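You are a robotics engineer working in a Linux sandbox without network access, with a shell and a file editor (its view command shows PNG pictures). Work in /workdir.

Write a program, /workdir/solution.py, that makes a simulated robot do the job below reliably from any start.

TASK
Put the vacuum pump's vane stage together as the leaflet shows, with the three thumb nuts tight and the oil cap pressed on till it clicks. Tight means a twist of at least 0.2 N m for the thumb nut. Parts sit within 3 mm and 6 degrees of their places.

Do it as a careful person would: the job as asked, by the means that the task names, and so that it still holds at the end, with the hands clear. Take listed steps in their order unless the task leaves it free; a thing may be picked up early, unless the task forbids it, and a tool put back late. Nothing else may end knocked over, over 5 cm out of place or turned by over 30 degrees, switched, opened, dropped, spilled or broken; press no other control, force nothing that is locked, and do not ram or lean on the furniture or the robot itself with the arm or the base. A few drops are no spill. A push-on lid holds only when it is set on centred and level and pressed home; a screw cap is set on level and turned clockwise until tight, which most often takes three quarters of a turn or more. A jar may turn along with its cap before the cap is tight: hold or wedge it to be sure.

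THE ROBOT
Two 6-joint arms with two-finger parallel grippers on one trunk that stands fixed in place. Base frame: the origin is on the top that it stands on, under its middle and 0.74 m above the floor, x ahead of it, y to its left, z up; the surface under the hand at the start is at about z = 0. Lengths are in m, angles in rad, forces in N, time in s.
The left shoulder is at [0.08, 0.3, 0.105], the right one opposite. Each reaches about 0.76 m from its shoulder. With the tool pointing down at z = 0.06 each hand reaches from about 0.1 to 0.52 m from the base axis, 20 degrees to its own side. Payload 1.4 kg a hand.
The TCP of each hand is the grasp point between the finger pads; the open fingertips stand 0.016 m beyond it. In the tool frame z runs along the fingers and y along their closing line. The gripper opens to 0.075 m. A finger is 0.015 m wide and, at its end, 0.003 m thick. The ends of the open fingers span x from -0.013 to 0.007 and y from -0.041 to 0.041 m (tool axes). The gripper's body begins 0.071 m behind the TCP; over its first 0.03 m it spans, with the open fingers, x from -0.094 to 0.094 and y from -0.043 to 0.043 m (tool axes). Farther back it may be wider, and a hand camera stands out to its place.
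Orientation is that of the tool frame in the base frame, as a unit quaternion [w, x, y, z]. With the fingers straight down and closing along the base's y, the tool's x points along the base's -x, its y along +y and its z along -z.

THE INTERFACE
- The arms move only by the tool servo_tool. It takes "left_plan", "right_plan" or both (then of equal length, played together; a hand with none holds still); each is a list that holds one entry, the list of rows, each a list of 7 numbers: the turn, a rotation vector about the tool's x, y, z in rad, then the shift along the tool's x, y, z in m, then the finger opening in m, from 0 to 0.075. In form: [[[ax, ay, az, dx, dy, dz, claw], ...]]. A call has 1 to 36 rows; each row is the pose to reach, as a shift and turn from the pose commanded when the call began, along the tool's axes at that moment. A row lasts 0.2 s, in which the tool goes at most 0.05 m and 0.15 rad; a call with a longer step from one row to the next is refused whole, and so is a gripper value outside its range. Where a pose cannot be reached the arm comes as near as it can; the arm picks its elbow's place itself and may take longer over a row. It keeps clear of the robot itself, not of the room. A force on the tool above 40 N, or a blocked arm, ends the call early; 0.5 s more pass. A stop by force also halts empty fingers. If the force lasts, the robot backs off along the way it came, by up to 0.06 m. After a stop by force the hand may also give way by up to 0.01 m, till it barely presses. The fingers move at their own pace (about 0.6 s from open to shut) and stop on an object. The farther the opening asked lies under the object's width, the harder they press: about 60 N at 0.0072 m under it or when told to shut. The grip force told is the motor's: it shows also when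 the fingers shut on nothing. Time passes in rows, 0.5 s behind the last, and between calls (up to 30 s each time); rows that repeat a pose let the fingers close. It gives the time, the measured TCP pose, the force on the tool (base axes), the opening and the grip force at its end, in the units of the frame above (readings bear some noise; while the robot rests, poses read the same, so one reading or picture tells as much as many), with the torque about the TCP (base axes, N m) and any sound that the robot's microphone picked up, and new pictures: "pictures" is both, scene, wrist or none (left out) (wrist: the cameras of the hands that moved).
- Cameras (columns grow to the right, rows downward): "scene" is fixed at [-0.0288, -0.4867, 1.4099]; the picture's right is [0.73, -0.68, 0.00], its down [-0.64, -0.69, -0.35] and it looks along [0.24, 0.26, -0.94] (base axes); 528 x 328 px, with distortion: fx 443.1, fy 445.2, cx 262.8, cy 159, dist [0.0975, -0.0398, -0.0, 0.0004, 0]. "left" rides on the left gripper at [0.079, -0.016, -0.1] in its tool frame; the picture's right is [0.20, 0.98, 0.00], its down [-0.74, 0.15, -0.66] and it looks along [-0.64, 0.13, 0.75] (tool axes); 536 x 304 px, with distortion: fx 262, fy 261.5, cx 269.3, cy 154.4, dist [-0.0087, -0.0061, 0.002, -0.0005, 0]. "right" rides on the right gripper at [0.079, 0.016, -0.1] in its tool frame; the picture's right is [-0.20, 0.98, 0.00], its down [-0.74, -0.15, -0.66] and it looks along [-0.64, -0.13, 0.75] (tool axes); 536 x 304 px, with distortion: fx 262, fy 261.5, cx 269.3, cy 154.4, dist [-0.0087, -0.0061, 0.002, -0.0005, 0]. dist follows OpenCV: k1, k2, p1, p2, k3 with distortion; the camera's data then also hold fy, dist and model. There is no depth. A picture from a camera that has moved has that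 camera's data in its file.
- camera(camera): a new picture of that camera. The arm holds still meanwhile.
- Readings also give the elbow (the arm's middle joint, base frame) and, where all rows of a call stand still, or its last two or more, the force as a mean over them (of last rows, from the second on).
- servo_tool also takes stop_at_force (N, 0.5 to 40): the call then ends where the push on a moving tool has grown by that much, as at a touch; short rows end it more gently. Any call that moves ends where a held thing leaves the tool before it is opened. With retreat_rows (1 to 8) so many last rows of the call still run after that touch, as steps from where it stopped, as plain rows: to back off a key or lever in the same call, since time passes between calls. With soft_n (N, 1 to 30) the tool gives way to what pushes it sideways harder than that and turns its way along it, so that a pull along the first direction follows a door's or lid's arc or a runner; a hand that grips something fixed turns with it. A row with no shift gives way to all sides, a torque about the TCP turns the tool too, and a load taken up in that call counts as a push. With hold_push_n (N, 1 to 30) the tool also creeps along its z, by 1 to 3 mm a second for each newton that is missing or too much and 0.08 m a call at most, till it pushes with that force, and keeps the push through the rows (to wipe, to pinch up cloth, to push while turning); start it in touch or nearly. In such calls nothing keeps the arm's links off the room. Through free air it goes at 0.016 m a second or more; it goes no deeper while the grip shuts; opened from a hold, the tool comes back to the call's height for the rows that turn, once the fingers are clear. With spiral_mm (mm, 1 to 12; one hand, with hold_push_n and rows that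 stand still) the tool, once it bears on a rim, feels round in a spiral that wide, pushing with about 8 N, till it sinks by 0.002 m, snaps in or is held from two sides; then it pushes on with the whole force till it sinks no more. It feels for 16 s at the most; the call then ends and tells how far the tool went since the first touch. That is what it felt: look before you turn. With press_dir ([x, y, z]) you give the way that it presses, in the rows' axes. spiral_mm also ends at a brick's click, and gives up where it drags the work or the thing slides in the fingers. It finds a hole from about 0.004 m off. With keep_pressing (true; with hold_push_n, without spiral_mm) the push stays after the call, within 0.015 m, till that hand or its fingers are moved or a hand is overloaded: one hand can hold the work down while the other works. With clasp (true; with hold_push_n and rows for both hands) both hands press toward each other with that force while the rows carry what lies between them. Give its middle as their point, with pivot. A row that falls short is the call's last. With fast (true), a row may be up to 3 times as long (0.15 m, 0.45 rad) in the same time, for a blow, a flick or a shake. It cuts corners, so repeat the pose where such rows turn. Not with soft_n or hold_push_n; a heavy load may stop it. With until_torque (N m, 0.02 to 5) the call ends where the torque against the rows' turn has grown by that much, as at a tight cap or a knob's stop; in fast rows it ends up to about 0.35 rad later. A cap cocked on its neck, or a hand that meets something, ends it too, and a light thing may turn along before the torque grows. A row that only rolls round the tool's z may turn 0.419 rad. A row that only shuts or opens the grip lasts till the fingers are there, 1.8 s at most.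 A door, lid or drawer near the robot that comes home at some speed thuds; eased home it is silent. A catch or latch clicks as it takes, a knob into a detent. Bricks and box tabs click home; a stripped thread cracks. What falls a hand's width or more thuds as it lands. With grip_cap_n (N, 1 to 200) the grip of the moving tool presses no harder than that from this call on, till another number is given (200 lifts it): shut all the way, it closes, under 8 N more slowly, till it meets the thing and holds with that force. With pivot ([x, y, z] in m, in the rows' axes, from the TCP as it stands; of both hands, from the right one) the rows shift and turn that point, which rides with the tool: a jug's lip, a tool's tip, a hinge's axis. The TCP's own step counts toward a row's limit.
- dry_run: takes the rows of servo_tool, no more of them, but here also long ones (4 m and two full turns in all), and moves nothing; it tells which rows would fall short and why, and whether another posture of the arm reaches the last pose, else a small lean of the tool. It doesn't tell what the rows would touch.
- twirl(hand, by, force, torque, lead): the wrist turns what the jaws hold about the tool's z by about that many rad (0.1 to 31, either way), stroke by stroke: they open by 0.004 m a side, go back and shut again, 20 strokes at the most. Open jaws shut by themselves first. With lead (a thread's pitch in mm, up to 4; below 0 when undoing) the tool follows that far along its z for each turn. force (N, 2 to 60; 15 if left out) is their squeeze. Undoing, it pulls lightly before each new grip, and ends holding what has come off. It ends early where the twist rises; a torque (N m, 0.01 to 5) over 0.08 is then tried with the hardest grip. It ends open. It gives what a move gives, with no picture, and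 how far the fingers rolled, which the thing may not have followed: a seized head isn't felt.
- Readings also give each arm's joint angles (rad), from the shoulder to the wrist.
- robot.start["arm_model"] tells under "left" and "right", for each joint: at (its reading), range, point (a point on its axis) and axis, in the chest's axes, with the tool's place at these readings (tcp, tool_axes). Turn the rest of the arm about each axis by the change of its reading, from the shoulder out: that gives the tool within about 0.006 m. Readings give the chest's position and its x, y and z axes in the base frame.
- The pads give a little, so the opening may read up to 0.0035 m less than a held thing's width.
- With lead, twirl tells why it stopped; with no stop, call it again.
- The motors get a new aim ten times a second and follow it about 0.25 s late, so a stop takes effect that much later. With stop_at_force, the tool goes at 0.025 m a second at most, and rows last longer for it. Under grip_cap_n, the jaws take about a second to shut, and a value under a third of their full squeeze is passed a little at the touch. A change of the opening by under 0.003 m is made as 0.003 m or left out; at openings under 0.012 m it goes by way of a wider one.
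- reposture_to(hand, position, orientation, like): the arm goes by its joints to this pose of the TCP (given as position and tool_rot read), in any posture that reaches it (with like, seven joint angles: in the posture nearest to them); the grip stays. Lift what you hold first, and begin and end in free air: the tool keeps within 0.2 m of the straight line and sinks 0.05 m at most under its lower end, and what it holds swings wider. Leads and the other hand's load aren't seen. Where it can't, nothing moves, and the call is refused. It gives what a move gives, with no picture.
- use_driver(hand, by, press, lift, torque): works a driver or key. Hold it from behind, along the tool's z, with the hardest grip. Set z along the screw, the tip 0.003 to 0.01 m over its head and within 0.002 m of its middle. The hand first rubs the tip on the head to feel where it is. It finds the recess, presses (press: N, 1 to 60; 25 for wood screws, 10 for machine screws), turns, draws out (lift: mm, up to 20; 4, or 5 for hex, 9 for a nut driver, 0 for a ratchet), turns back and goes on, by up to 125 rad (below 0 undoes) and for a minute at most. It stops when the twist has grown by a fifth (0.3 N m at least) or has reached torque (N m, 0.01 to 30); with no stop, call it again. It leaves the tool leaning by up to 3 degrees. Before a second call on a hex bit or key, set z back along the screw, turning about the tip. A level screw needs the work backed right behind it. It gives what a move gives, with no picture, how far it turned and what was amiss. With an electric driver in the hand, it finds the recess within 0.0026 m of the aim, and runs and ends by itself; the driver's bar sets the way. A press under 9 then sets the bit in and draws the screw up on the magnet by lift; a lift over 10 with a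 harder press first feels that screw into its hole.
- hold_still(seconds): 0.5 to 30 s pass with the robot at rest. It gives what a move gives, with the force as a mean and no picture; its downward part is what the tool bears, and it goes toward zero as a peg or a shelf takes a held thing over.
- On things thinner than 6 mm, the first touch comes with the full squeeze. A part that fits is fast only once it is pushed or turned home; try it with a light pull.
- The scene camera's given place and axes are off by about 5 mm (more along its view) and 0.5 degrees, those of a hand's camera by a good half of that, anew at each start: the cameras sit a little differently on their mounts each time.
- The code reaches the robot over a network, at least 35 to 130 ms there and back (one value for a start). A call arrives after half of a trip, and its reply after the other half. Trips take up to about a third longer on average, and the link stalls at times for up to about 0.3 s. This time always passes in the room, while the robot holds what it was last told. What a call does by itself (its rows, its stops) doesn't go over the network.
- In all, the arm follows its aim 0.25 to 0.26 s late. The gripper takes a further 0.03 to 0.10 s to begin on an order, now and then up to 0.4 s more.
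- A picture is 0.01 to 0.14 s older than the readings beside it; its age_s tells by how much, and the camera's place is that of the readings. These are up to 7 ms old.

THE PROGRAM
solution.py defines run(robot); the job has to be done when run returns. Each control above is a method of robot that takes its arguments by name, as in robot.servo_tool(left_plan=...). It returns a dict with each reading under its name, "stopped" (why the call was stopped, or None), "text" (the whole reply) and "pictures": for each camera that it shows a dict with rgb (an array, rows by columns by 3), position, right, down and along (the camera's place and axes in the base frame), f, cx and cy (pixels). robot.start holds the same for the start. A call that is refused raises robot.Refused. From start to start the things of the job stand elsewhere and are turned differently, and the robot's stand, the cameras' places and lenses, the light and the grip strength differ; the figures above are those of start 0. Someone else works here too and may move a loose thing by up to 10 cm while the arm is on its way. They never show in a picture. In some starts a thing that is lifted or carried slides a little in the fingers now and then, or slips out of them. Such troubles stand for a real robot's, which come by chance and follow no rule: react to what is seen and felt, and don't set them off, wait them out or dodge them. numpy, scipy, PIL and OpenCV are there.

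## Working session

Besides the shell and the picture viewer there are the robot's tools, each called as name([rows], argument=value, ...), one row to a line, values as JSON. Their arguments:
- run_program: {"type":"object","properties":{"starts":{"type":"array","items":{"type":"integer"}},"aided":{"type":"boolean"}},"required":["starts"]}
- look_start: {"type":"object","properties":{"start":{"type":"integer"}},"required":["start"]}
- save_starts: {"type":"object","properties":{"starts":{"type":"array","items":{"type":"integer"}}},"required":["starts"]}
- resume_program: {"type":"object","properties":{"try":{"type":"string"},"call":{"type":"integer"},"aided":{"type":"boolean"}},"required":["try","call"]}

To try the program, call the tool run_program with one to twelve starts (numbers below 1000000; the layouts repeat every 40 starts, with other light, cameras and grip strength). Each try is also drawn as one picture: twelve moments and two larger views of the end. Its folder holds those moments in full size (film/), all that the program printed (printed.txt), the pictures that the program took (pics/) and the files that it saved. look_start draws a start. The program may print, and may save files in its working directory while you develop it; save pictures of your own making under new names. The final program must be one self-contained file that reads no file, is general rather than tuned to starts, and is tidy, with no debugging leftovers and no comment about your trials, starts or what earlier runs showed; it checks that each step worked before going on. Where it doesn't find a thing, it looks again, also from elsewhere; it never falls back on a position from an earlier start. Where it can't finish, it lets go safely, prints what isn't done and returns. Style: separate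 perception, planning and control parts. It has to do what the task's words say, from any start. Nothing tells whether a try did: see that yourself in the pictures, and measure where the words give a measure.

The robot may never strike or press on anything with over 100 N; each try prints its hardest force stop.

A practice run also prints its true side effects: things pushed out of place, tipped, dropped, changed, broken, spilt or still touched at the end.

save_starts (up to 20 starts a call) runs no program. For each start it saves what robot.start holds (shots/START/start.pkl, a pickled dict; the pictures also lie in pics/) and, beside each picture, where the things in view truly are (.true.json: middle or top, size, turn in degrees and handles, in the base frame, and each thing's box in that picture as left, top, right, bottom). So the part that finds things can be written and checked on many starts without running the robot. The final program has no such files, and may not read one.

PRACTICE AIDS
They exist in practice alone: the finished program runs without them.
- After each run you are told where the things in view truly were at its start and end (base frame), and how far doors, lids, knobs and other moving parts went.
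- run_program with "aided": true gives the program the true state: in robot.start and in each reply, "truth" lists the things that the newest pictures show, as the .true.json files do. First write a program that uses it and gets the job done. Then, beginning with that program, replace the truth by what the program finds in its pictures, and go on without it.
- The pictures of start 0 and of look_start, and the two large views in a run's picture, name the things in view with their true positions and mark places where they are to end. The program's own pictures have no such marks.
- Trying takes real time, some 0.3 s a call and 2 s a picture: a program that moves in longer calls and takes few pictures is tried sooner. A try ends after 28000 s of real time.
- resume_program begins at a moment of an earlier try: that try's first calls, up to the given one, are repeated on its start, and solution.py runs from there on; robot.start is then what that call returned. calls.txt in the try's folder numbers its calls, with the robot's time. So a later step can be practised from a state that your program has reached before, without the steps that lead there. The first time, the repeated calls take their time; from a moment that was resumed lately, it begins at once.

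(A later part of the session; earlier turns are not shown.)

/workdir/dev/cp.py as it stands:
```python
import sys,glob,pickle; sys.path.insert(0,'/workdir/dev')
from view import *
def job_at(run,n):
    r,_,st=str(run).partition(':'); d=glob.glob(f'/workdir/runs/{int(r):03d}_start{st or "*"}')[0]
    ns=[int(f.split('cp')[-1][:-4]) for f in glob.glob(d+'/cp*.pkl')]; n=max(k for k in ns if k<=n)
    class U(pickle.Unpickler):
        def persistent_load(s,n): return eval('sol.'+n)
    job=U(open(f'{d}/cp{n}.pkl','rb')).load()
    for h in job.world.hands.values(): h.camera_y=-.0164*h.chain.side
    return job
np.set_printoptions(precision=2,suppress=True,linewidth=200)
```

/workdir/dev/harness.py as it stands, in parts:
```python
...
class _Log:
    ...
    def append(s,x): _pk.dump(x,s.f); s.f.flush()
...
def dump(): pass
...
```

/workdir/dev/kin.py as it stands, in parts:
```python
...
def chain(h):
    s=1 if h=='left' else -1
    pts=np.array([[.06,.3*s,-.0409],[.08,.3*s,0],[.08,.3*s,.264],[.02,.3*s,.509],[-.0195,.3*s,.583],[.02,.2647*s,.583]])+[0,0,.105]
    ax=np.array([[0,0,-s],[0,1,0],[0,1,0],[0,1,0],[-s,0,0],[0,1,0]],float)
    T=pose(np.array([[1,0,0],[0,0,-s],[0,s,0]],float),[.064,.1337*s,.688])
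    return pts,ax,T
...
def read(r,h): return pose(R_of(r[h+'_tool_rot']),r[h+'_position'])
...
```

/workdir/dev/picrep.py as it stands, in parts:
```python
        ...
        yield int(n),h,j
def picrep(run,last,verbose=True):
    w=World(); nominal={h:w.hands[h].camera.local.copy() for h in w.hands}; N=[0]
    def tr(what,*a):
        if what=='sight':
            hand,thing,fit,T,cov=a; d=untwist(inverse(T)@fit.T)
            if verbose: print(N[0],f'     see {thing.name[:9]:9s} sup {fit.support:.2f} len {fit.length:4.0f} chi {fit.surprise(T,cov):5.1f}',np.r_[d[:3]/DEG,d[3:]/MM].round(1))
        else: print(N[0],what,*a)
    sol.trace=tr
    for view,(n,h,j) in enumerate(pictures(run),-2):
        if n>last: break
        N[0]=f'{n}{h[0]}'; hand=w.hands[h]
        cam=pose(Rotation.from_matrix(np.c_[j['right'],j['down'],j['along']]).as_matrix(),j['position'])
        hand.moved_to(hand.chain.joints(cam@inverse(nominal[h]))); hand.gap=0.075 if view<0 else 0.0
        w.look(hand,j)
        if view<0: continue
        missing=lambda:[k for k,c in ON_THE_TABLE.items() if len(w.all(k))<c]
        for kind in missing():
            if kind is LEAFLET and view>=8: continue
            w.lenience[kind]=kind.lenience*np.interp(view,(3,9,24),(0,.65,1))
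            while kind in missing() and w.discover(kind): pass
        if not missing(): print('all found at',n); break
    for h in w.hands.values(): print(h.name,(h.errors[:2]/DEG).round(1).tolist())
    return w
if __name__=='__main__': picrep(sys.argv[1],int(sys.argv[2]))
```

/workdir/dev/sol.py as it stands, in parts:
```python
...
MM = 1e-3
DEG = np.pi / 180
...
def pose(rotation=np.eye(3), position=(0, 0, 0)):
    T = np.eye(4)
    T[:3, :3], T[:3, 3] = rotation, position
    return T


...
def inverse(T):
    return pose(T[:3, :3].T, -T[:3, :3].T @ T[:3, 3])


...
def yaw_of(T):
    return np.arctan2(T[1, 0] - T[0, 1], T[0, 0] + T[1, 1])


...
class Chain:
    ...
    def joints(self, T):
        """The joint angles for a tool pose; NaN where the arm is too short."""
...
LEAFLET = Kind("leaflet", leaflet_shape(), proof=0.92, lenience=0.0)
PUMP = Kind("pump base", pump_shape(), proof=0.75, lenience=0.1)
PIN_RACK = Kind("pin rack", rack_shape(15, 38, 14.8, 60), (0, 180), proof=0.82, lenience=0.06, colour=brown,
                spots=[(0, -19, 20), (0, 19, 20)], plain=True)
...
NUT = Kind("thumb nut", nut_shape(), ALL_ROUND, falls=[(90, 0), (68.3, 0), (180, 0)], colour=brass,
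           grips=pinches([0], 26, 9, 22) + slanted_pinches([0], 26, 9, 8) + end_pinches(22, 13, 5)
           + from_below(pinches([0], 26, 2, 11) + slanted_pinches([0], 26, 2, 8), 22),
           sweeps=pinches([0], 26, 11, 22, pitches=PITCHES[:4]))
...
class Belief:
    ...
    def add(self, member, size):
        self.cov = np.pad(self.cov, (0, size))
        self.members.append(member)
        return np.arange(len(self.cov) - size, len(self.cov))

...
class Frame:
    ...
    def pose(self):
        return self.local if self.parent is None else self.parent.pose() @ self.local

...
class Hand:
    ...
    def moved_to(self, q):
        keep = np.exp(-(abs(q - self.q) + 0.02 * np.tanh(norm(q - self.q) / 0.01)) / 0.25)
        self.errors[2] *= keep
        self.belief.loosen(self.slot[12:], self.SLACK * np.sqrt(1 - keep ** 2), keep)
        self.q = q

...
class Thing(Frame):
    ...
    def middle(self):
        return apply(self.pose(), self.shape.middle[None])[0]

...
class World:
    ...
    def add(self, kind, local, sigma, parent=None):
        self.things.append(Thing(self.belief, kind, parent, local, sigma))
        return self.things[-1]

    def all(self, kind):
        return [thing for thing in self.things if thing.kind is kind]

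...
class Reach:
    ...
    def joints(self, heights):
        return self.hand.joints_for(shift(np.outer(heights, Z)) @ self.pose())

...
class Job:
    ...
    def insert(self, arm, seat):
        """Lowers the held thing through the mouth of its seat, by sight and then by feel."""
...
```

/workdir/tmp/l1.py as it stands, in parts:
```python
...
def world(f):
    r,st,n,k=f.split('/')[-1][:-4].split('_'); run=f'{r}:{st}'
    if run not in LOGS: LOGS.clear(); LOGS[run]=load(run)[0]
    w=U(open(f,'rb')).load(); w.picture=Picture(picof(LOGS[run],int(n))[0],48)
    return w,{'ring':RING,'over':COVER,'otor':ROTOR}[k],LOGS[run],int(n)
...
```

View /workdir/tmp/a.png

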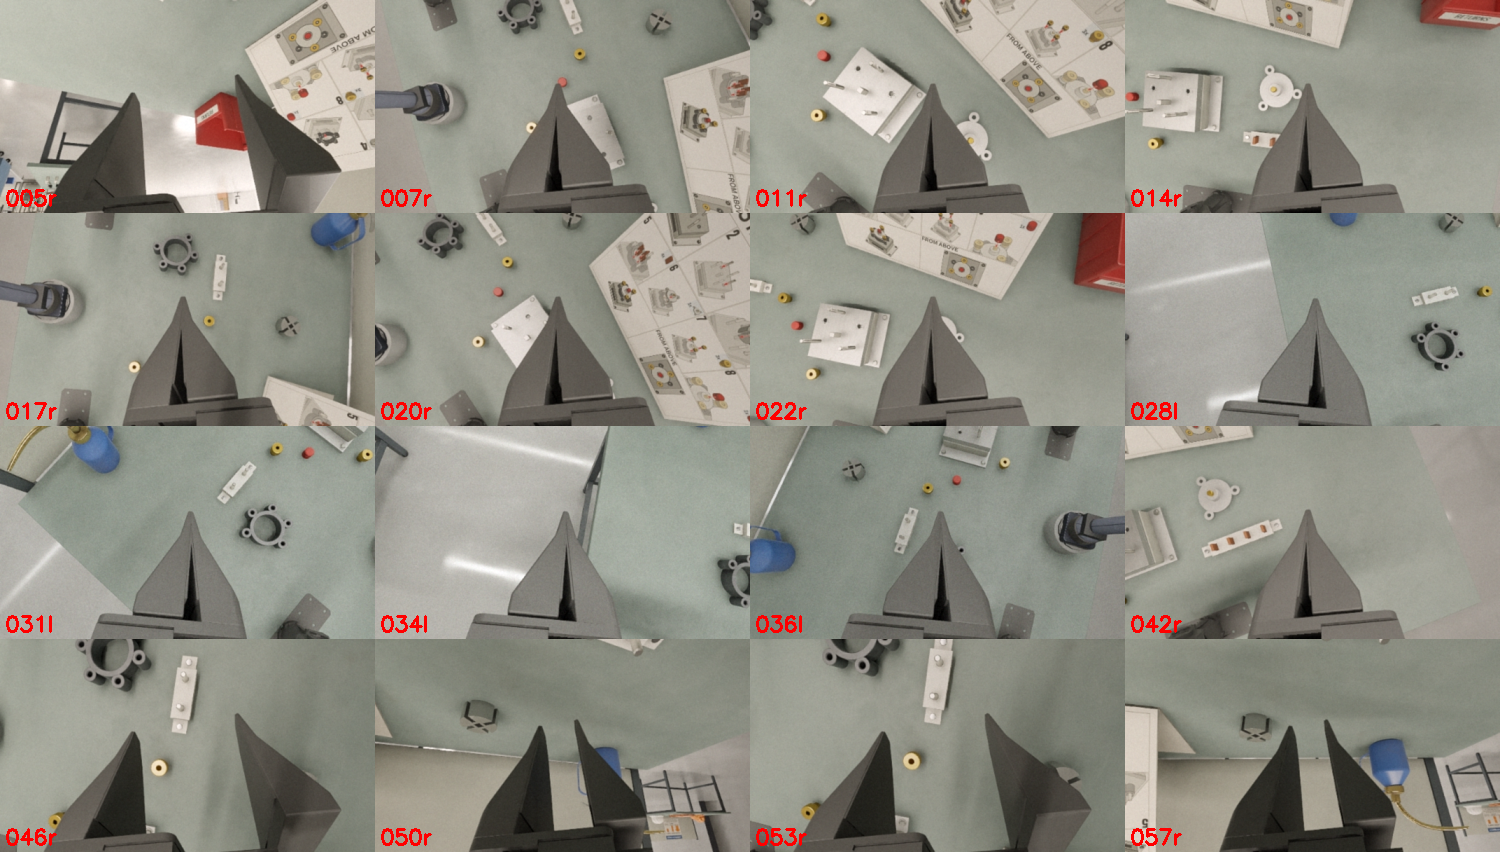

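```bash
cd /workdir && nproc && python - <<'E'
import re
s=open('dev/picrep.py').read()
s=s.replace("def picrep(run,last,verbose=True):","def picrep(run,last,verbose=True,seed=0,quiet=False):\n    rng=np.random.default_rng(seed)")
s=s.replace("hand.moved_to(hand.chain.joints(cam@inverse(nominal[h])))","hand.moved_to(hand.chain.joints(cam@inverse(nominal[h]))+rng.normal(0,4e-4*(seed>0),6))")
s=s.replace("        else: print(N[0],what,*a)","        elif not quiet: print(N[0],what,*a)")
s=s.replace("    for h in w.hands.values(): print(","    for h in w.hands.values(): quiet or print(")
s=s.replace("picrep(sys.argv[1],int(sys.argv[2]))","picrep(sys.argv[1],int(sys.argv[2]),seed=int((sys.argv+[0])[3]))")
open('dev/picrep.py','w').write(s)
E
cat > tmp/pp.py <<'E'
import sys; sys.path.insert(0,'/workdir/dev')
from picrep import *
from multiprocessing import Pool
def f(seed):
    w=picrep('51:321',22,False,seed,True)
    return seed,(w.hands['right'].errors[0]/DEG).round(1),[(t.name[:5],(t.middle()[:2]/MM).round().astype(int).tolist()) for t in w.things if t.kind in (NUT,PUMP,PIN_RACK,LEAFLET)]
with Pool(4) as p:
    for r in p.map(f,range(12)): print(*r)
E
OMP_NUM_THREADS=1 OPENBLAS_NUM_THREADS=1 python tmp/pp.py
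```

```text
2
0 [-1.1  0.3 -0.1  4.4  2.9  2.6] [('leafl', [561, -377]), ('thumb', [351, -18]), ('pump ', [286, -207]), ('thumb', [180, -138]), ('pin r', [375, 99])]
1 [-1.1  0.4 -0.1  4.5  2.9  2.6] [('leafl', [561, -377]), ('thumb', [351, -18]), ('pump ', [286, -208]), ('thumb', [180, -138]), ('pin r', [374, 99])]
2 [-1.2  0.4 -0.1  4.5  2.9  2.6] [('leafl', [561, -378]), ('thumb', [351, -19]), ('pump ', [286, -208]), ('thumb', [180, -138]), ('pin r', [375, 99])]
3 [-1.1  0.4 -0.1  4.5  2.9  2.6] [('leafl', [561, -377]), ('thumb', [351, -18]), ('pump ', [286, -207]), ('thumb', [180, -138]), ('pin r', [375, 99])]
4 [ 0.7  7.3 -6.2 -3.3  3.7  9.1] [('leafl', [630, -369]), ('pump ', [346, -241]), ('thumb', [424, -56]), ('thumb', [245, -168]), ('thumb', [248, -213]), ('pin r', [436, 143])]
5 [-1.2  0.3 -0.1  4.5  2.9  2.6] [('leafl', [561, -378]), ('thumb', [352, -19]), ('pump ', [286, -208]), ('thumb', [180, -138]), ('pin r', [376, 99])]
6 [-0.5  0.3 -0.1  4.4  2.9  2.6] [('leafl', [561, -372]), ('thumb', [348, -15]), ('pump ', [285, -205]), ('thumb', [178, -136]), ('pin r', [371, 103])]
7 [-1.3  0.3 -0.1  4.4  2.9  2.7] [('leafl', [560, -379]), ('thumb', [353, -19]), ('pump ', [287, -209]), ('thumb', [181, -138]), ('pin r', [377, 98])]
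8 [-0.1  1.5 -0.8  4.4 -0.5 -2.7] [('leafl', [603, -305]), ('thumb', [347, 16]), ('pump ', [295, -204]), ('thumb', [187, -146]), ('pin r', [360, 139])]
9 [-1.4 -0.1  0.   4.5  2.8  2.5] [('leafl', [560, -379]), ('thumb', [353, -19]), ('pump ', [286, -208]), ('thumb', [180, -138]), ('pin r', [376, 99])]
10 [ 1.5  7.3 -6.1 -3.4  3.6  9.1] [('leafl', [631, -360]), ('thumb', [422, 8]), ('pump ', [346, -237]), ('thumb', [421, -50]), ('thumb', [244, -165]), ('pin r', [429, 149])]
11 [-1.1  0.4 -0.1  4.5  2.9  2.6] [('leafl', [561, -377]), ('thumb', [351, -18]), ('pump ', [286, -207]), ('thumb', [180, -138]), ('pin r', [374, 99])]
```

```bash
cd /workdir && python dev/picrep.py 51:321 17 4 | cut -c1-130; python dev/picrep.py 51:321 17 8 | cut -c1-130; grep -n "def leaflet_shape" -A22 src/20_shapes.py; sed -n 20,60p dev/view.py
```

```text
7r found leaflet 0.99 272 [ 628.1 -319.8  132.5] [-0.  0.  1.] -12
11r      see leaflet   sup 0.73 len  376 chi  20.0 [ 0.3 -2.2  2.1 -5.6  5.2  7.5]
11r found pump base 0.82 950 [ 341.4 -235.8   51.5] [-0. -0.  1.] -1
11r found thumb nut 0.87 120 [407.9 -44.9  11. ] [-0. -0.  1.] 0
11r found thumb nut 0.82 120 [ 237.5 -168.2   11. ] [-0. -0.  1.] 0
14r      see pump base sup 0.36 len  770 chi  10.2 [ 0.9 -0.1  0.5 -6.5  5.7  3.5]
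14r      see leaflet   sup 0.84 len  256 chi  11.0 [  0.6   0.2   0.6 -12.8   5.   -1.6]
14r      see thumb nut sup 0.11 len  122 chi   9.8 [-0.9 -0.1 -0.1 -0.9 -3.7 -4.2]
14r found end cover 0.8 500 [ 378.6 -486.8   15.4] [-0.  0.  1.] 20
14r found thumb nut 0.76 120 [ 247.5 -216.3   11. ] [-0.  0.  1.] 0
17r found stator ring 0.79 660 [326.1 194.2  14.1] [-0. -0.  1.] -71
17r found pin rack 0.92 186 [437.3 145.9   7.4] [-0. -0.  1.] -5
17r found rotor 0.81 282 [614.3  18.7  14. ] [-0. -0.  1.] 32
left [[0.0, 0.0, 0.0, 0.0, 0.0, 0.0], [0.0, 0.0, 0.0, 0.0, 0.0, 0.0]]
right [[0.6, 9.4, -7.5, -3.1, 3.3, 8.7], [0.0, 2.7, -1.2, 0.0, 0.3, -0.0]]
7r found leaflet 0.99 272 [ 627.9 -319.9  132.5] [-0.  0.  1.] -12
7r found thumb nut 0.72 96 [373.1  20.4  11. ] [-0. -0.  1.] 0
11r      see leaflet   sup 0.73 len  376 chi  19.3 [ 0.5 -0.6  1.6 -0.  15.4 -5.6]
11r      see thumb nut sup 0.47 len  108 chi  24.7 [  0.6   0.8  -0.4  -2.8  -7.6 -28.4]
11r found pump base 0.81 1017 [ 295.7 -200.6   51.9] [-0. -0.  1.] 5
11r found thumb nut 0.81 120 [ 188.9 -144.9   11. ] [-0. -0.  1.] 0
11r found oil cap 0.72 96 [286.9 -52.8   8. ] [-0. -0.  1.] 0
14r      see pump base sup 0.49 len  906 chi  85.6 [-1.9 -1.   2.1 -7.2 -5.4 -5.9]
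14r      see leaflet   sup 0.63 len  262 chi  51.3 [ 0.5 -0.1  0.1 -6.2  0.6 -7.7]
14r      see thumb nut sup 0.74 len  120 chi  17.1 [-0.3 -0.5  2.1 -4.8 -2.3 -2.8]
14r      see oil cap   sup 0.65 len   70 chi   0.5 [ 0.  -0.   0.3 -0.8  0.6 -0.1]
14r found end cover 0.8 498 [ 357.3 -413.3   15.6] [-0. -0.  1.] 26
17r      see thumb nut sup 0.75 len   82 chi  11.0 [ 0.2  0.4 -0.9 -9.6  2.9 -1.4]
17r found stator ring 0.79 646 [242.2 172.3  14.1] [ 0. -0.  1.] -63
17r found pin rack 0.93 188 [361.2 138.9   7.4] [-0. -0.  1.] 3
17r found rotor 0.81 288 [554.3  36.   14. ] [-0. -0.  1.] 40
left [[0.0, 0.0, 0.0, 0.0, 0.0, 0.0], [0.0, 0.0, 0.0, 0.0, 0.0, 0.0]]
right [[-0.4, 1.8, -0.8, 4.4, -0.8, -3.1], [0.0, 1.0, -0.2, -0.2, -0.2, 0.1]]
234:def leaflet_shape():
235-    """A board that leans back on a prop."""
236-    s = Shape()
237-    s.solids.append(Hull(np.array([(x, y, z) for y in (-210, 210) for x, z in ((-96, 0), (96, 0), (96, 265))]) * MM))
238-    s.line((-96, -210, 1), (96, -210, 265), (96, 210, 265), (-96, 210, 1), (-96, -210, 1))
239-    return s.finish()
240-
241-
242-# Levels of a finger from its tip backward: z, the x of its back edge, its thickness.
243-FINGER = np.array([[15, -6.7, 2.8], [-12.2, -29.8, 7.5], [-45, -61, 21], [-55, -94, 23.5], [-70, -94, 24.5]])
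244-FINGER_FRONT = 5.7
245-WIDE_OPEN = 0.075
246-FINGER_TIP = np.array([(x, 0, FINGER[0, 0]) for x in (FINGER_FRONT, FINGER[0, 1])]) * MM
247-
248-
249-def finger_shape(gap, camera_y):
250-    """Both fingers in the tool frame, with the edges that the hand's camera sees well."""
251-    s = Shape()
252-    for side in (-1, 1):
253-        def corner(x, y, z):
254-            return x, side * (gap / MM / 2 + y), z
255-        levels = [[corner(x, y, z) for x in (FINGER_FRONT, back) for y in (0, thick)] for z, back, thick in FINGER]
256-        s.solids += [Hull(np.array(a + b) * MM) for a, b in zip(levels, levels[1:])]
    off=getattr(LOG,'off',0); P=LOG[n][2]['pictures']; h=[k for k in P if k!='scene'][0]; return P[h],h
def blockers(e):
    return [((KIND[n].shape if n else finger_shape(e['gap'],-.0164 if e['hand']=='left' else .0164)),P) for n,P in e['blockers']]
def show(LOG,EV,n,s=1.5,w=800,h=456,at=None,marks=True,n0=0,gamma=.8):
    p,hand=picof(LOG,n-n0); pic=Picture(p,48); c=np.array([268,152.])
    E=[e for e in EV if e['ev']=='sight' and e['n']==n]
    if at is not None:
        c=pic.project(apply(inverse(Hand(Belief(),hand).camera.local),np.array([[0,0,at]])))[0]
    M=np.array([[-s,0,w/2+c[0]*s],[0,-s,h/2+c[1]*s]],float)
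    im=cv2.warpAffine((255*(p['rgb'][:,:,::-1]/255.)**gamma).astype(np.uint8),M,(w,h),flags=cv2.INTER_LANCZOS4)
    for e in E if marks else []:
        o=Outline(pic,KIND[e['name']].shape,e['fit'],blockers(e))
        col=(0,0,255) if e['support']<.45 else (0,255,255) if e['held'] else (0,200,0)
        for u in o.at(e['fit'])[0]@M[:,:2].T+M[:,2]: cv2.circle(im,(int(u[0]*4),int(u[1]*4)),3,col,-1,cv2.LINE_AA,2)
    cv2.putText(im,str(n),(4,16),0,.55,(255,0,255),2); return im
if __name__=='__main__':
    import argparse
    a=argparse.ArgumentParser(); a.add_argument('run'); a.add_argument('ns',nargs='+',type=int); a.add_argument('-s',type=float,default=1.2); a.add_argument('-z',type=float); a.add_argument('-c',type=int,default=3); a.add_argument('-n',action='store_true'); a.add_argument('-W',type=int); a.add_argument('-H',type=int)
    a=a.parse_args(); LOG,EV=load(a.run); n0=LOG[0][1].get('n0',0)
    w,h=(int(536*a.s),int(304*a.s)) if a.z is None else (a.W or 520,a.H or 420)
    mont([show(LOG,EV,n,a.s,w,h,None if a.z is None else a.z*MM,not a.n,n0) for n in a.ns if isinstance(LOG[n-n0][2],dict) and set(LOG[n-n0][2].get("pictures") or ())-{"scene"}],a.c,1,'/workdir/tmp/a.png')
```

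```bash
cd /workdir && echo pics: $(ls -d runs/*/pics | wc -l) $(for d in runs/*/pics; do n=$(ls $d | wc -l); [ $n -gt 20 ] && echo $d | cut -d/ -f2; done | tr '\n' ' '); echo logs: $(ls runs/*/calls.pkl | wc -l); ls runs/*/calls.pkl | cut -d/ -f2 | tr '\n' ' '; ls shots | tr '\n' ' '; ls dev tmp | tr '\n' ' ' | cut -c1-1500
```

```text
pics: 34 048_start100 049_start201 049_start211 049_start217 049_start225 049_start233 049_start49 049_start50 049_start56 049_start62 049_start63 049_start68 050_start100 050_start103 050_start211 050_start62 050_start63 050_start68 051_start311 051_start312 051_start313 051_start314 051_start315 051_start316 051_start317 051_start318 051_start319 051_start320 051_start321 051_start322 052_start321
logs: 37
026_start34 027_start23 029_start23 030_start10 032_start31 033_start2 033_start26 033_start5 034_start0 035_start20 035_start27 035_start37 037_start63 038_start58 039_start64 040_start57 044_start89 048_start100 049_start201 049_start211 049_start214 049_start217 049_start225 049_start233 049_start49 049_start50 049_start56 049_start62 049_start63 049_start68 050_start100 050_start103 050_start211 050_start62 050_start63 050_start68 052_start321 0 1 10 11 12 13 14 15 16 17 18 19 2 20 21 22 23 24 25 26 27 28 29 3 30 31 32 33 34 35 36 37 38 39 4 5 6 7 8 9 dev: __pycache__ clean.py cp.py dbig.py dpin.py drep drop.py e1.py e10.py e11.py e2.py e3.py e4.py e5.py e6.py e7.py e8.py e9.py ed.py edge.py full.py harness.py kin.py layouts.py ld.py mo.py picrep.py plot.py pm.py probe.py rep replay.py res.py sim.py sm sol.py surv.py survrep.py tr truth.py view.py  tmp: B.pkl B2.pkl a.png a0.png a1.png a2.png a3.png a4.png b.png b2.py b3.py ba0.py before_wrap.py bolt.py c1.py c2.py c3.py c4.py c5.py c6.py cal.py cap.py col.py col2.py cover.py d1.pkl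 d1.py d2.pkl d2.py d3.py d4.py det.py det2.py det3.py det4.py diffq.py dry.pkl dry.py dry2.py e.py e1.py e2.py e3.py e4.py e5.py e6.py e7.py e_draw.py f0.txt f1 f1.py f1.txt f2 f3 feas.py feas2.py fing.py fing0.pkl fing2.py fr.py g1.py g2.py g3.py g4.py gb.pkl gb.py gb2.pkl gb2.py gb3.py h2.py h3.py held.py kin0.py l0.py l1.py l2.py l3.py l4.py l5.pkl l5.py l6.py lag2.py lag3.py lag4.py lag5.py lagd.pkl lagd.py lagv.py leaf.py lean lean_cases.pkl lf.py load.py ly.py lz.py mem.py mont.py o1 o1.txt o2 o2.txt pin.py pin2.py pind.py pind2.py pind3.py pind31.pkl pind37.pkl pinm.py pinv.py pp.py pr1.py pr2.py pr3.py pr4.py pr5.py pr6.py pr7.py pr8.py pr9.py r1.py r2.py r3.py r4.py rot.py rot2.py rt.py s1.pkl s1.py s2.pkl s2.py seatfix.py slip.py sol_old.py sp.py st.py stack.py t.py tab.py v.npy v2.npy wrap.py 
```

```bash
cd /workdir && cat src/50_planning.py
```

```text
# ======================================================================================
# Planning: free space, routes, and the choice of arm and grip
# ======================================================================================

PARKED = np.array([-0.8, -0.25, 1.55, 1.4, np.pi / 2, 0])
TUCKED = np.array([-0.45, 1.2, 1.4, np.pi / 2, 0])  # all joints but the first, so that the arm swings past the mast
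HAND_BULK = np.array([[0, 0, -0.03], [-0.04, 0, -0.09], [0.04, 0, -0.09]])
EASY_LOW = np.maximum(JOINT_LOW, [-2.3, -0.5, 0.55, -2, 0.5, -3])
NATURAL_DOWN = unit(np.array([0.176, 0, 1]))  # in the tool frame, as the hand works best leaning a little
APPROACH = 0.03  # the height from which the fingers come down on a thing
LETTING_GO = np.array([0, 0.005])  # how much wider than a thing the fingers are, before and after
LEAFLET_BERTH = 0.012  # it is only ever seen from afar


class Seat:
    """A place for a thing, in the frame of the thing that takes it. Heights count from that place: the
    thing meets the first rim at mouth, and the fingers let go at release. push is in N."""

    def __init__(self, kind, parent, local, mouth=0.0, release=0.0, push=0.0):
        self.kind, self.parent, self.local, self.push = kind, parent, local, push
        self.mouth, self.release, self.entry = mouth * MM, release * MM, (mouth + 16) * MM
        self.thing, self.done = None, False

    def pose(self, height=0.0):
        return shift(0, 0, height) @ (np.eye(4) if self.parent is None else self.parent.pose()) @ self.local

    def offset(self, thing):
        """The turn and shift from the seat to the thing along the base's axes, less the turn that a round
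        thing doesn't show."""
        T = inverse(self.pose()) @ thing.pose()
        return np.kron(np.eye(2), self.pose()[:3, :3]) @ untwist(T @ spin(Z, -yaw_of(T)) if thing.kind.round else T)


def ease(q):
    """Like joint_margin, but it also keeps the arm from folding onto itself or stretching straight."""
    return np.minimum(joint_margin(q), np.nan_to_num((q - EASY_LOW).min(-1), nan=-1.0))


def is_parked(hand):
    return abs(hand.q - PARKED).max() < 0.1


def between(waypoints, step=0.03):
    """Joint vectors along straight lines through the waypoints, the first one included."""
    parts = [np.asarray(waypoints[:1])]
    for a, b in zip(waypoints, waypoints[1:]):
        parts.append(np.linspace(a, b, int(abs((b - a) * [1, 1, 1, 0.7, 0.6, 0.4]).max() / step) + 2)[1:])
    return np.concatenate(parts)


class Planner:
    def __init__(self, world):
        self.world, self.random = world, np.random.default_rng(0)

    @staticmethod
    def link_spheres(points):
        """Spheres along the upper arm, the forearm and the wrist."""
        centres = [points[..., a, :] + t * (points[..., a + 1, :] - points[..., a, :])
                   for a, ts in ((1, (0.25, 0.5, 0.75, 1)), (2, (0.25, 0.5, 0.75, 1)), (3, (1,))) for t in ts]
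        return np.stack(centres, -2), np.full(len(centres), 0.045)

    @staticmethod
    def with_load(hand, spheres, ignore, pad):
        """Some spheres of a hand, and more on the skin of what it holds."""
        if hand.held is None or hand.held is ignore:
            return spheres
        skin = apply(hand.held.local, hand.held.shape.skin)
        return np.r_[spheres, np.c_[skin, np.full(len(skin), pad)]]

    def elbow_room(self, hand, q, ignore=None):
        """The least distance of the hand from its own upper arm, and of both from the stand."""
        T, points, _ = hand.chain.links(q)
        guard = self.with_load(hand, guard_spheres(hand.camera_y), ignore, 0.015)
        centres, upper_arm = apply(T, guard[:, :3]), np.linspace(points[:, 1], points[:, 2], 14, axis=1)
        distance = np.minimum(norm(centres[:, :, None] - upper_arm[:, None]).min(2) - 0.03, STAND.distance(centres))
        links, radii = self.link_spheres(points)
        return np.minimum((distance - guard[:, 3]).min(1), (STAND.solids[0].distance(links) - radii).min(1))

    def clearance(self, hand, q, gap, ignore=None, alone=False, table=True):
        """The least distance of the arm and its load from the table, the things and the other arm."""
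        T, points, _ = hand.chain.links(q + hand.error(q))
        own = self.with_load(hand, hand_spheres(gap, hand.camera_y), ignore, 0)
        links, link_radii = self.link_spheres(points)
        centres, radii = np.concatenate([apply(T, own[:, :3]), links[:, 3:]], 1), np.r_[own[:, 3], link_radii[3:]]
        least = (centres[..., 2] - radii).min(1) if table else np.ones(len(q))
        for other in () if alone else set(self.world.hands.values()) - {hand}:
            T_other, points, _ = other.chain.links(other.q)
            bulk = np.r_[self.link_spheres(points)[0], apply(T_other, HAND_BULK)]
            least = np.minimum(least, (norm(centres[:, :, None] - bulk) - radii[:, None] - 0.075).min((1, 2)))
        for thing in self.world.things:
            if thing is not hand.held and thing is not ignore:
                local = apply(inverse(thing.pose()), centres)
                near = norm(local - thing.shape.middle) - radii < thing.shape.radius + 0.03
                if near.any():
                    distance = np.ones(near.shape)
                    distance[near] = thing.shape.distance(local[near]) - LEAFLET_BERTH * (thing.kind is LEAFLET)
                    least = np.minimum(least, (distance - radii).min(1))
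        return least

    def may_open(self, hand, opening):
        """Whether the fingers have room to go to another opening where they are."""
        rooms = [self.clearance(hand, hand.q[None], gap, alone=True, table=False)[0]
                 for gap in np.linspace(hand.gap, opening, 6)]
        return min(rooms) > min(0.004, rooms[0] - MM)

    @staticmethod
    def raised(hand, q, height):
        """The joints with the tool lifted by shoulder and elbow alone."""
        q = q.copy()
        for _ in range(4):
            J = hand.chain.jacobian(q, hand.chain.tool(q)[:3, 3])[3:, 1:3]
            q[1:3] += np.linalg.solve(J.T @ J + 1e-3 * np.eye(2), J.T @ Z * height / 4)
        return np.clip(q, EASY_LOW + 0.03, JOINT_HIGH - 0.03)

    def is_free(self, hand, path, gap, care):
        """Whether the path keeps its distance from all else, or near its ends no less than there."""
        tcp = hand.chain.tool(path)[:, :3, 3]
        leeway = [0.2 * care * np.maximum(norm(tcp - tcp[k]) - 0.03, 0) - 0.002 / care for k in (0, -1)]

        def enough(room, wanted):
            return (room >= np.minimum(care * wanted, np.minimum(room[0] + leeway[0], room[-1] + leeway[1]))).all()
        return enough(self.elbow_room(hand, path), 0.025) and enough(self.clearance(hand, path, gap), 0.014)

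    def route(self, hand, goal, gap):
        """A free path of joint vectors from where the arm is to the goal."""
        ways = [[self.raised(hand, hand.q + share * (goal - hand.q), h) for h in (0.03, 0.06, 0.1, 0.15)]
                for share in (0, 0.5, 1)]
        detours = [[]] + [[via] for via in ways[0] + ways[1] + ways[2]]
        detours += [[a, b] for a in ways[0] + ways[1] for b in ways[2]]
        detours.sort(key=lambda vias: len(between([hand.q, *vias, goal])))
        detours.append([ways[0][1], np.r_[hand.q[0], TUCKED], np.r_[goal[0], TUCKED], ways[2][1]])
        detours.append(detours[-1][1:3])
        for _ in range(60):
            via = self.raised(hand, (hand.q + goal) / 2 + self.random.normal(0, [0.4, 0.4, 0.3, 0.4, 0.2, 0.6]), 0.12)
            detours.append([ways[0][1]] * self.random.integers(2) + [via] + [ways[2][1]] * self.random.integers(2))
        for care, vias in itertools.product((1.0, 0.5), detours):
            path = between([hand.q, *vias, goal])
            if self.is_free(hand, path, gap, care):
                return path
        raise Trouble("there is no free way for the arm")

    def cost(self, hand, tools, rises, gaps, ignore, least=-0.002, leeway=0.0):
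        """How awkward each tool pose is, if the tool also has to reach the rises straight above it. It needs a least
        clearance at one or more openings; a leeway (in rad) lets it come nearer to the limits of joints and lean."""
        q = np.array([hand.joints_for(shift(0, 0, rise) @ tools) for rise in rises])
        margin, lean = ease(q).min(0), angle_between(tools[..., :3, :3] @ NATURAL_DOWN, -Z)
        cost, usable = np.full(margin.shape, np.inf), (margin > 0.07 - leeway) & (lean < 58 * DEG + leeway)
        if usable.any():
            room = np.min([self.clearance(hand, q[0][usable], gap, ignore, alone=True)
                           for gap in np.atleast_1d(gaps)], axis=0)
            elbow_room = np.min([self.elbow_room(hand, level[usable], ignore) for level in q], axis=0)
            strain = 30 * np.maximum(0.25 - margin[usable], 0) ** 2 + 4000 * np.maximum(0.03 - elbow_room, 0) ** 2
            tightness = 0.004 / (np.clip(room, 0, 0.012) + 0.001) - 3000 * np.minimum(room, 0)
            enough = (room > least) & (elbow_room > least / 2 - 0.004)
            cost[usable] = np.where(enough, strain + tightness + lean[usable] ** 2, np.inf)
        return cost

    def grip_costs(self, hand, thing, seat=None):
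        """The cost of each grip on a thing, where it is or in a seat. Rows: its turns; columns: its grips."""
        kind, cost = thing.kind, thing.kind.costs / 2
        T = seat.pose(seat.release) if seat else thing.pose()
        rise, play, least = (seat.entry - seat.release, LETTING_GO, 0.0) if seat else (APPROACH, 0.007, -0.002)
        if seat is None and hand in thing.barred:
            cost[thing.barred[hand]] = np.inf
        if seat is None and thing.misses >= 3 and thing.is_small_and_loose():
            cost[:] = np.inf
        if kind.round:  # across its axis, the fingers can always close level
            cost[abs(kind.grips[:, :3, 1] @ T[2, :3]) > abs(kind.grips[:, 2, 1]) + 0.14] = np.inf
        for width, aside in np.unique(np.c_[kind.widths, kind.asides], axis=0):
            same, aside = (kind.widths == width) & (kind.asides == aside), 0 if seat else aside
            tools = T @ kind.grips[same] @ shift(0, aside, 0)
            cost[same] += self.cost(hand, tools, (0, rise), width + 2 * abs(aside) + play, thing, least)
        return cost.reshape(len(kind.turns), -1)

    def grips(self, things, seat):
        """The ways to carry one of the things to a seat in one grip, best first: (thing, hand, grip index)."""
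        options = []
        for hand in self.world.hands.values():
            picking = np.array([self.grip_costs(hand, thing) for thing in things])
            if np.isfinite(picking).any():
                cost = (picking + self.grip_costs(hand, things[0], seat).min(0)).reshape(len(things), -1)
                options += [(cost[i, k], things[i], hand, k) for i, k in np.argwhere(np.isfinite(cost))]
        return [option[1:] for option in sorted(options, key=lambda option: option[0])]

    def free_places(self, thing, near):
        """Places on the table with room for a thing, in the order of their detour on its way to a point."""
        places = np.mgrid[0.2:0.48:0.03, -0.5:0.51:0.03, 0:1].reshape(3, -1).T
        room = np.minimum(STAND.distance(places + 0.003 * Z), self.world.distance(places + 0.003 * Z, but=thing))
        places = places[room > thing.shape.radius + 0.03]
        return places[np.argsort(norm(places - thing.middle()) + norm(places - near))]

    def spare_seat(self, thing, seat):
        """A free place on the table, standing or lying, that the thing can be brought to and from which it
        gets to its seat with the least fuss."""
        def holds(where):
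            return np.concatenate([self.grip_costs(hand, thing, where).min(0) for hand in self.world.hands.values()])

        def seats(rests):
            return [Seat(kind, None, shift(place) @ spin(Z, self.random.uniform(0, 2 * np.pi)) @ rest)
                    for place in places for rest in rests]
        kind, held = thing.kind, isinstance(thing.parent, Hand)
        places = self.free_places(thing, (seat or thing).pose()[:3, 3])[:80:2]
        steady = seats(kind.rests[:2])
        spares = steady + seats(kind.topples)
        there = np.array([holds(spare) for spare in spares])
        onward, transfer = (there + (holds(seat) if seat else 0)).min(1), (there[:, None] + there).min(2)
        onward[len(steady):] = 20
        for _ in range(2):
            onward = np.minimum(onward, (transfer + onward).min(1) + 3)
        total = onward + (0 if held else (there + holds(None)).min(1))
        if held:  # failing all else, it is let down as it hangs in the fingers
            x, y, z = thing.pose()[2, :3]
            as_it_hangs = kind.resting(np.arctan2(np.hypot(x, y), z), np.arctan2(x, y))
            for spare in [spares[k] for k in np.argsort(total)] + seats([as_it_hangs]):
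                if self.best_turn(thing.parent, spare) is not None:
                    return spare
        elif np.isfinite(total.min()):
            return spares[total.argmin()]
        thing.barred, thing.misses = {}, 0
        raise Trouble("there is no way to grip it")

    def rough_grips(self, thing):
        """Tool poses, from the middle of a thing in a tight spot, at which the wide open fingers only just
        get round its top, best first: (hand, pose). One finger may be close to it and the other far off."""
        yaw, pitch, roll, side = np.array(list(itertools.product(range(0, 360, 10), range(-45, 66, 10),
                                                                 (-8, 0, 8), (-1, 0, 1)))).T
        tools = spin(Z, yaw * DEG) @ spin(X, roll * DEG) @ spin(Y, -pitch * DEG) @ DOWN
        across = spin(Z, yaw * DEG)[:, :3, 1]
        skin = apply(thing.pose(), thing.shape.skin) - thing.middle()
        half_width = abs(skin @ across.T).max(0)
        beside = across * (side * (half_width + 0.004))[:, None]
        height = max(skin[:, 2].max() - 0.007, skin[:, 2].min() + 0.002)
        tools = shift(beside + height * Z) @ tools @ shift(-FINGER_TIP.mean(0) - np.outer(side, Y) * WIDE_OPEN / 2)
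        hands = list(self.world.hands.values())
        cost = np.array([self.cost(hand, shift(thing.middle()) @ tools, (0, APPROACH), WIDE_OPEN, thing, 0.0)
                         for hand in hands])
        cost += 100 * half_width + self.random.uniform(0, 0.3, cost.shape)
        best = np.argsort(cost, axis=None)[:min(30, np.isfinite(cost).sum())]
        return [(hands[h], tools[k]) for h, k in zip(*np.unravel_index(best, cost.shape))]

    def fingertips_on(self, hand, thing):
        """The pose in the thing at which the shut fingertips touch the highest place of its top."""
        crown = thing.kind.crowns[apply(thing.pose(), thing.kind.crowns)[:, 2].argmax()]
        cost = self.cost(hand, thing.pose() @ shift(crown + 0.002 * Z) @ FINGERTIPS, (0, APPROACH), 0.0, thing)
        if np.isinf(cost.min()):
            raise Trouble("the fingertips cannot get on top of it")
        return shift(crown) @ FINGERTIPS[(cost + abs(FINGERTIPS[:, 2, 0])).argmin()]

    def viewpoint(self, hand, point, distance, unlike, axis):
        """A tool pose from which the camera sees a point well: from above, along an axis, and from
        another side than before. Where there is no room, it stays a little farther off."""
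        yaw, pitch, farther = np.array(list(itertools.product(ALL_ROUND, PITCHES, (0, 0.025, 0.05)))).T
        tools = spin(Z, yaw * DEG) @ spin(Y, -pitch * DEG) @ DOWN
        rays = tools[:, :3, :3] @ hand.camera.local[:3, :3] @ unit(np.array([0, -0.28, 1]))
        tools[:, :3, 3] = point - tools[:, :3, :3] @ hand.camera.local[:3, 3] - (distance + farther[:, None]) * rays
        cost = self.cost(hand, tools, (0,), WIDE_OPEN, None, 0.035) + 80 * farther
        cost += angle_between(rays, -Z) ** 2 + 1.2 * (1 - (rays @ axis) ** 2)
        cost += 0.1 * np.nan_to_num(abs(hand.joints_for(tools) - hand.q).max(1))
        cost += 40 * np.maximum(tools[:, 0, 3] - 0.48, 0)  # other things may stand at the back of the bench
        for eye in unlike:
            cost += 3 * np.exp(-(angle_between(rays, point - eye) / 0.4) ** 2)
        return tools[cost.argmin()] if np.isfinite(cost.min()) else None

    def stroke(self, nut, seat):
        """A hand, and a long clockwise run of grips on a nut that it can sweep through, in the seat's frame."""
        options = []
        for grips, hand in itertools.product(NUT_SWEEPS, self.world.hands.values()):
            free = self.cost(hand, seat.pose() @ grips, (0, APPROACH), NUT_OPENING, nut, 0.003) < 2.5
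            run = max(np.split(grips, np.flatnonzero(~free)), key=len)[1:]
            options.append((hand, run[max(0, len(run) - 36) // 2:][:36]))
        hand, run = max(options, key=lambda option: min(len(option[1]), 30) - is_parked(option[0]))
        if len(run) < 6:
            raise Trouble("the fingers have no room to turn it")
        return hand, run

    def best_turn(self, hand, seat):
        """The turn in the seat that suits the hand that holds the thing; None if it is out of reach."""
        thing = hand.held
        tools = seat.pose(seat.release) @ thing.kind.turns @ inverse(thing.local)
        cost = self.cost(hand, tools, (0, seat.entry - seat.release), hand.gap + LETTING_GO, thing, -0.003, leeway=0.07)
        return thing.kind.turns[cost.argmin()] if np.isfinite(cost.min()) else None


class Reach:
    """One way for a hand to take a thing: how wide it opens, the height from which it comes down, which
    is clear of all around, and the room that the fingers have on the way."""

    def __init__(self, planner, thing, hand, k):
        self.planner, self.thing, self.hand, self.k = planner, thing, hand, k
        plays = np.arange(0.002, 0.0081, 0.0015)
        gaps = np.minimum(thing.kind.widths[k] + 2 * (abs(thing.kind.asides[k]) + plays), WIDE_OPEN)
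        self.opening = gaps[np.minimum([self.room_at([0], gap)[0] for gap in gaps], plays).argmax()]
        heights = np.arange(6) * APPROACH / 2
        rooms = self.room_at(heights, self.opening)
        best = 2 + np.minimum(rooms[2:], 0.012).argmax()
        self.height, self.room = heights[best], rooms[:best + 1].min()

    def pose(self, height=0.0):
        kind = self.thing.kind
        return shift(0, 0, height) @ self.thing.pose() @ kind.grips[self.k] @ shift(0, kind.asides[self.k], 0)

    def joints(self, heights):
        return self.hand.joints_for(shift(np.outer(heights, Z)) @ self.pose())

    def room_at(self, heights, gap):
        q = self.joints(heights)
        room = self.planner.clearance(self.hand, np.nan_to_num(q), gap, self.thing, alone=True, table=False)
        return np.where(ease(q) > 0, room, -1)


class Lookout:
    """Chooses from where to look for things: high postures in which the camera looks nearly straight down."""

    def __init__(self, world, planner):
        self.world, self.planner = world, planner
        cells = np.mgrid[0:0.7:0.025, -0.8:0.81:0.025, 0.02:0.03].reshape(3, -1).T
        reach = np.min([norm(cells - hand.chain.base) for hand in world.hands.values()], axis=0)
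        self.cells = cells[(reach < 0.68) & (STAND.distance(cells) > 0.02)]
        hand = world.hands["left"]
        q = planner.random.uniform([-1.9, -0.4, 1.0, 0.9, 0.7, -1.95], [0.9, 0.4, 2.0, 1.45, 2.4, 1.95], (30000, 6))
        tool = hand.chain.tool(q)
        self.postures = q[(abs(tool[:, 2, 3] - 0.32) < 0.05) & (tool[:, 1, 3] > 0.02)
                          & ((tool @ hand.camera.local)[:, 2, 2] < -0.85)][:400]

    @staticmethod
    def close_to(point):
        """The place where a thing was lost, and a ring of places to which it may have rolled."""
        ring = point + 0.15 * spin(Z, np.arange(7) * 2 * np.pi / 7)[:, :3, 0]
        return [point, *ring[in_work_area(ring)]]

    def expectation(self, near=None):
        """How likely each cell is to hold a missing thing: close to where it was, or among the others."""
        known = [thing.pose()[:2, 3] for thing in self.world.things if thing.parent is None]
        middle = np.mean([(0.3, 0.0)] * 2 + known, axis=0)
        likely = np.exp(-0.5 * norm((self.cells[:, :2] - middle) / [0.3, 0.4]) ** 2)
        return likely if near is None else likely + 200 * np.exp(-0.5 * (norm(self.cells - near) / 0.08) ** 2)

    def coverage(self, hand, q, kinds):
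        """For each kind, posture and cell: how well a thing that stands there would show, from 0 to 1."""
        cameras = hand.pose_at(q) @ hand.camera.local
        seen = (self.cells - cameras[:, None, :3, 3]) @ cameras[:, :3, :3]
        room, sharpness = room_in_view(seen), np.clip((0.66 - norm(seen)) / 0.16, 0, 1)
        return sharpness * [np.clip((room - min(kind.shape.radius, 0.07)) / 0.04 + 0.3, 0, 1) for kind in kinds]

    def next_view(self, kinds, wanted):
        """The hand and posture that show most of the wanted cells for the least travel."""
        options = []
        for hand in self.world.hands.values():
            gain = np.einsum("kpc,kc->p", self.coverage(hand, self.postures, kinds), wanted)
            gain *= np.minimum(self.planner.clearance(hand, self.postures, 0.0, alone=True),
                               self.planner.elbow_room(hand, self.postures)) > 0.04
            gain /= 1 + 0.06 * abs(self.postures - hand.q).max(1) + 0.3 * is_parked(hand)
            options.append((gain.max(), hand, self.postures[gain.argmax()]))
        return max(options, key=lambda option: option[0])[1:]
```

```bash
cd /workdir && cat > tmp/errs.py <<'E'
import sys; sys.path.insert(0,'/workdir/dev')
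from cp import *
rows=[];seen=set()
for d in sorted(glob.glob('/workdir/runs/*_start*'))[::-1]:
    cps=glob.glob(d+'/cp*.pkl'); r,st=d.split('/')[-1].split('_start')
    if len(cps)<10 or st in seen: continue
    try: job=job_at(f'{r}:{st}',10**6)
    except Exception as e: continue
    seen.add(st); b=job.world.belief
    for h in job.world.hands.values():
        if h.errors.shape==(3,6): rows.append((h.errors[:2].ravel()/DEG,np.sqrt(np.diag(b.cov)[h.slot[:12]])/DEG,h.chain.side,int(st)))
E=np.array([r[0] for r in rows]);S=np.array([r[1] for r in rows]); side=np.array([r[2] for r in rows])
print(len(E)); print('mean L',E[side>0].mean(0)); print('mean R',E[side<0].mean(0)); print('rms ',np.sqrt((E**2).mean(0))); print('max ',abs(E).max(0)); print('post',np.median(S,0))
good=S[:,3:6].max(1)<0.4; print(good.sum()); print('rms ',np.sqrt((E[good]**2).mean(0))); print(np.corrcoef(E[good].T)[:6,:6])
for j in range(6): print(j,np.quantile(E[good,j],[0,.05,.25,.5,.75,.95,1]))
pickle.dump(rows,open('/workdir/tmp/errs.pkl','wb'))
E
python tmp/errs.py
```

```text
162
mean L [ 0.13  0.04 -0.23  0.45  0.25  0.05  0.    0.88  0.35  1.74 -0.21  0.14]
mean R [-0.31 -0.01 -0.07  0.81  0.22  0.14  0.    0.8   0.46  3.16  1.26  0.22]
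rms  [1.3  0.57 0.78 2.   1.22 2.   0.   1.11 1.19 3.2  2.6  0.51]
max  [5.   4.33 5.09 5.26 3.07 5.15 0.   3.7  6.97 8.18 6.25 2.38]
post [0.06 0.13 0.2  0.06 0.04 0.12 2.29 0.29 0.59 1.27 1.45 2.28]
149
rms  [1.26 0.37 0.59 2.   1.22 2.01 0.   1.14 1.23 3.34 2.71 0.53]
[[ 1.    0.09 -0.48 -0.56  0.16 -0.14]
 [ 0.09  1.   -0.59  0.04  0.21 -0.09]
 [-0.48 -0.59  1.    0.43 -0.09  0.29]
 [-0.56  0.04  0.43  1.    0.13  0.06]
 [ 0.16  0.21 -0.09  0.13  1.   -0.08]
 [-0.14 -0.09  0.29  0.06 -0.08  1.  ]]
0 [-4.75 -2.22 -0.86  0.17  0.74  1.55  3.14]
1 [-1.04 -0.59 -0.24 -0.06  0.13  0.49  1.69]
2 [-3.45 -1.2  -0.31 -0.08  0.26  0.69  0.96]
3 [-5.13 -2.61 -0.71  0.81  1.98  3.39  4.12]
4 [-2.7  -1.41 -0.66 -0.04  0.95  2.61  3.07]
5 [-5.15 -3.22 -1.25  0.35  1.67  3.22  5.01]
numpy/lib/_function_base_impl.py:3065: RuntimeWarning: invalid value encountered in divide
  c /= stddev[:, None]
numpy/lib/_function_base_impl.py:3066: RuntimeWarning: invalid value encountered in divide
  c /= stddev[None, :]
```

```bash
cd /workdir && cat > tmp/errs2.py <<'E'
import sys; sys.path.insert(0,'/workdir/dev')
from cp import *
rows=[];seen=set()
for d in sorted(glob.glob('/workdir/runs/*_start*'))[::-1]:
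    cps=glob.glob(d+'/cp*.pkl'); r,st=d.split('/')[-1].split('_start')
    if len(cps)<10 or st in seen: continue
    try: job=job_at(f'{r}:{st}',10**6)
    except Exception as e: continue
    seen.add(st); T=job.world.all(PUMP)[0].pose(); H=job.world.hands
    rows.append([int(st),T[0,3]/MM,T[1,3]/MM,yaw_of(T)/DEG,*(H['left'].errors[0]/DEG),*(H['right'].errors[0]/DEG)])
R=np.array(rows); R=R[np.argsort(-abs(R[:,3]))]
print(R[:14].round(1)); print(R[-6:].round(1))
print('yaw rms',R[:,3].std(),'x',R[:,1].mean(),R[:,1].std())
print('true j0 L',(R[:,4]+R[:,3]).std(),'R',(R[:,10]-R[:,3]).std())
E
python tmp/errs2.py
```

```text
[[  39.   296.7 -218.8   -4.8    1.3    4.3   -5.1   -1.5    1.2   -2.9   -4.8    0.4   -0.1    2.8    0.    -0.3]
 [  88.   291.7  216.8    3.8   -3.9    0.     0.3    3.3    0.7   -0.2    0.     0.     0.     0.     0.     0. ]
 [  44.   323.   284.7   -3.3    3.    -0.1   -0.4   -5.1   -0.9    0.6   -3.3   -0.4    0.3    2.1   -0.2   -2.1]
 [  84.   323.7  284.6   -3.3    3.    -0.2   -0.6   -5.    -1.     0.4   -5.    -0.2    1.1    2.5   -1.4   -3.4]
 [  18.   292.   312.4    2.7   -2.5   -0.3    0.3    1.6    0.7   -0.4    0.     0.     0.     0.     0.     0. ]
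 [  58.   292.2  312.2    2.7   -2.4   -0.3    0.3    1.5    0.7   -0.3    0.     0.     0.     0.     0.     0. ]
 [  71.   296.2  -11.6   -2.6    3.1    0.7   -1.1   -1.6    1.5   -1.3   -2.3    0.3    0.     3.8    1.2   -1.4]
 [  12.   302.4  288.8   -2.2    1.9   -0.1   -0.1   -0.2   -1.1    1.4    0.     0.     0.     0.     0.     0. ]
 [  89.   302.3  -39.1    2.2   -3.1   -0.1    0.8    2.3   -1.8   -2.7    2.2   -0.2   -0.4   -2.3    0.2    0.5]
 [  23.   287.9 -156.9   -1.8    1.1    1.1   -1.7    1.    -0.7    0.8   -2.4   -0.3    0.7    3.3   -0.8    1.9]
 [  93.   295.6 -104.3   -1.7    1.2   -0.3   -0.2   -1.3   -0.2    0.7   -1.9   -0.5    1.     2.    -0.8    2.1]
 [  13.   294.8 -104.    -1.6    1.1   -0.4   -0.    -1.4   -0.2    0.7   -1.7   -0.3    0.8    2.    -0.8    1.8]
 [  75.   295.8    5.6    1.6   -1.9    0.     0.6    2.7   -0.5    2.1    1.    -0.2   -0.5   -0.6   -2.    -5.1]
 [  76.   303.3  -55.5   -1.6    0.8    0.7   -1.5   -1.5   -1.1   -3.    -1.7   -0.3    0.6    0.5   -0.3    1.1]]
[[  60.   306.4  101.2    0.1    0.2   -0.    -0.3   -1.     1.1    0.6    0.2    0.3   -1.5   -0.5    0.9    1.1]
 [  45.   303.6   -0.4    0.    -0.5   -0.2    0.3   -0.7   -1.2   -0.    -0.1   -0.2   -0.2   -0.9   -0.3   -2.3]
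 [ 100.   305.   101.     0.     0.4   -0.1   -0.1   -0.9    1.2    0.6    0.5   -0.1   -0.2   -0.9    1.3    1.9]
 [  20.   305.2  100.6   -0.     0.3   -0.1   -0.2   -0.9    0.9    0.6    0.5    0.5   -0.4   -0.8    1.4    1.3]
 [   5.   304.    -0.6    0.    -0.5    0.    -0.1   -0.6   -1.2   -0.1   -0.1   -0.2   -0.8   -0.8   -0.5   -2.5]
 [  21.   287.7 -196.4   -0.     0.3   -0.1    0.3    3.9    2.4   -2.6   -0.1    0.     0.3    2.9   -1.5   -1.4]]
yaw rms 1.3530431197466881 x 298.11961357403914 8.530651712377118
true j0 L 0.5827875026567787 R 0.8497491889508959
```

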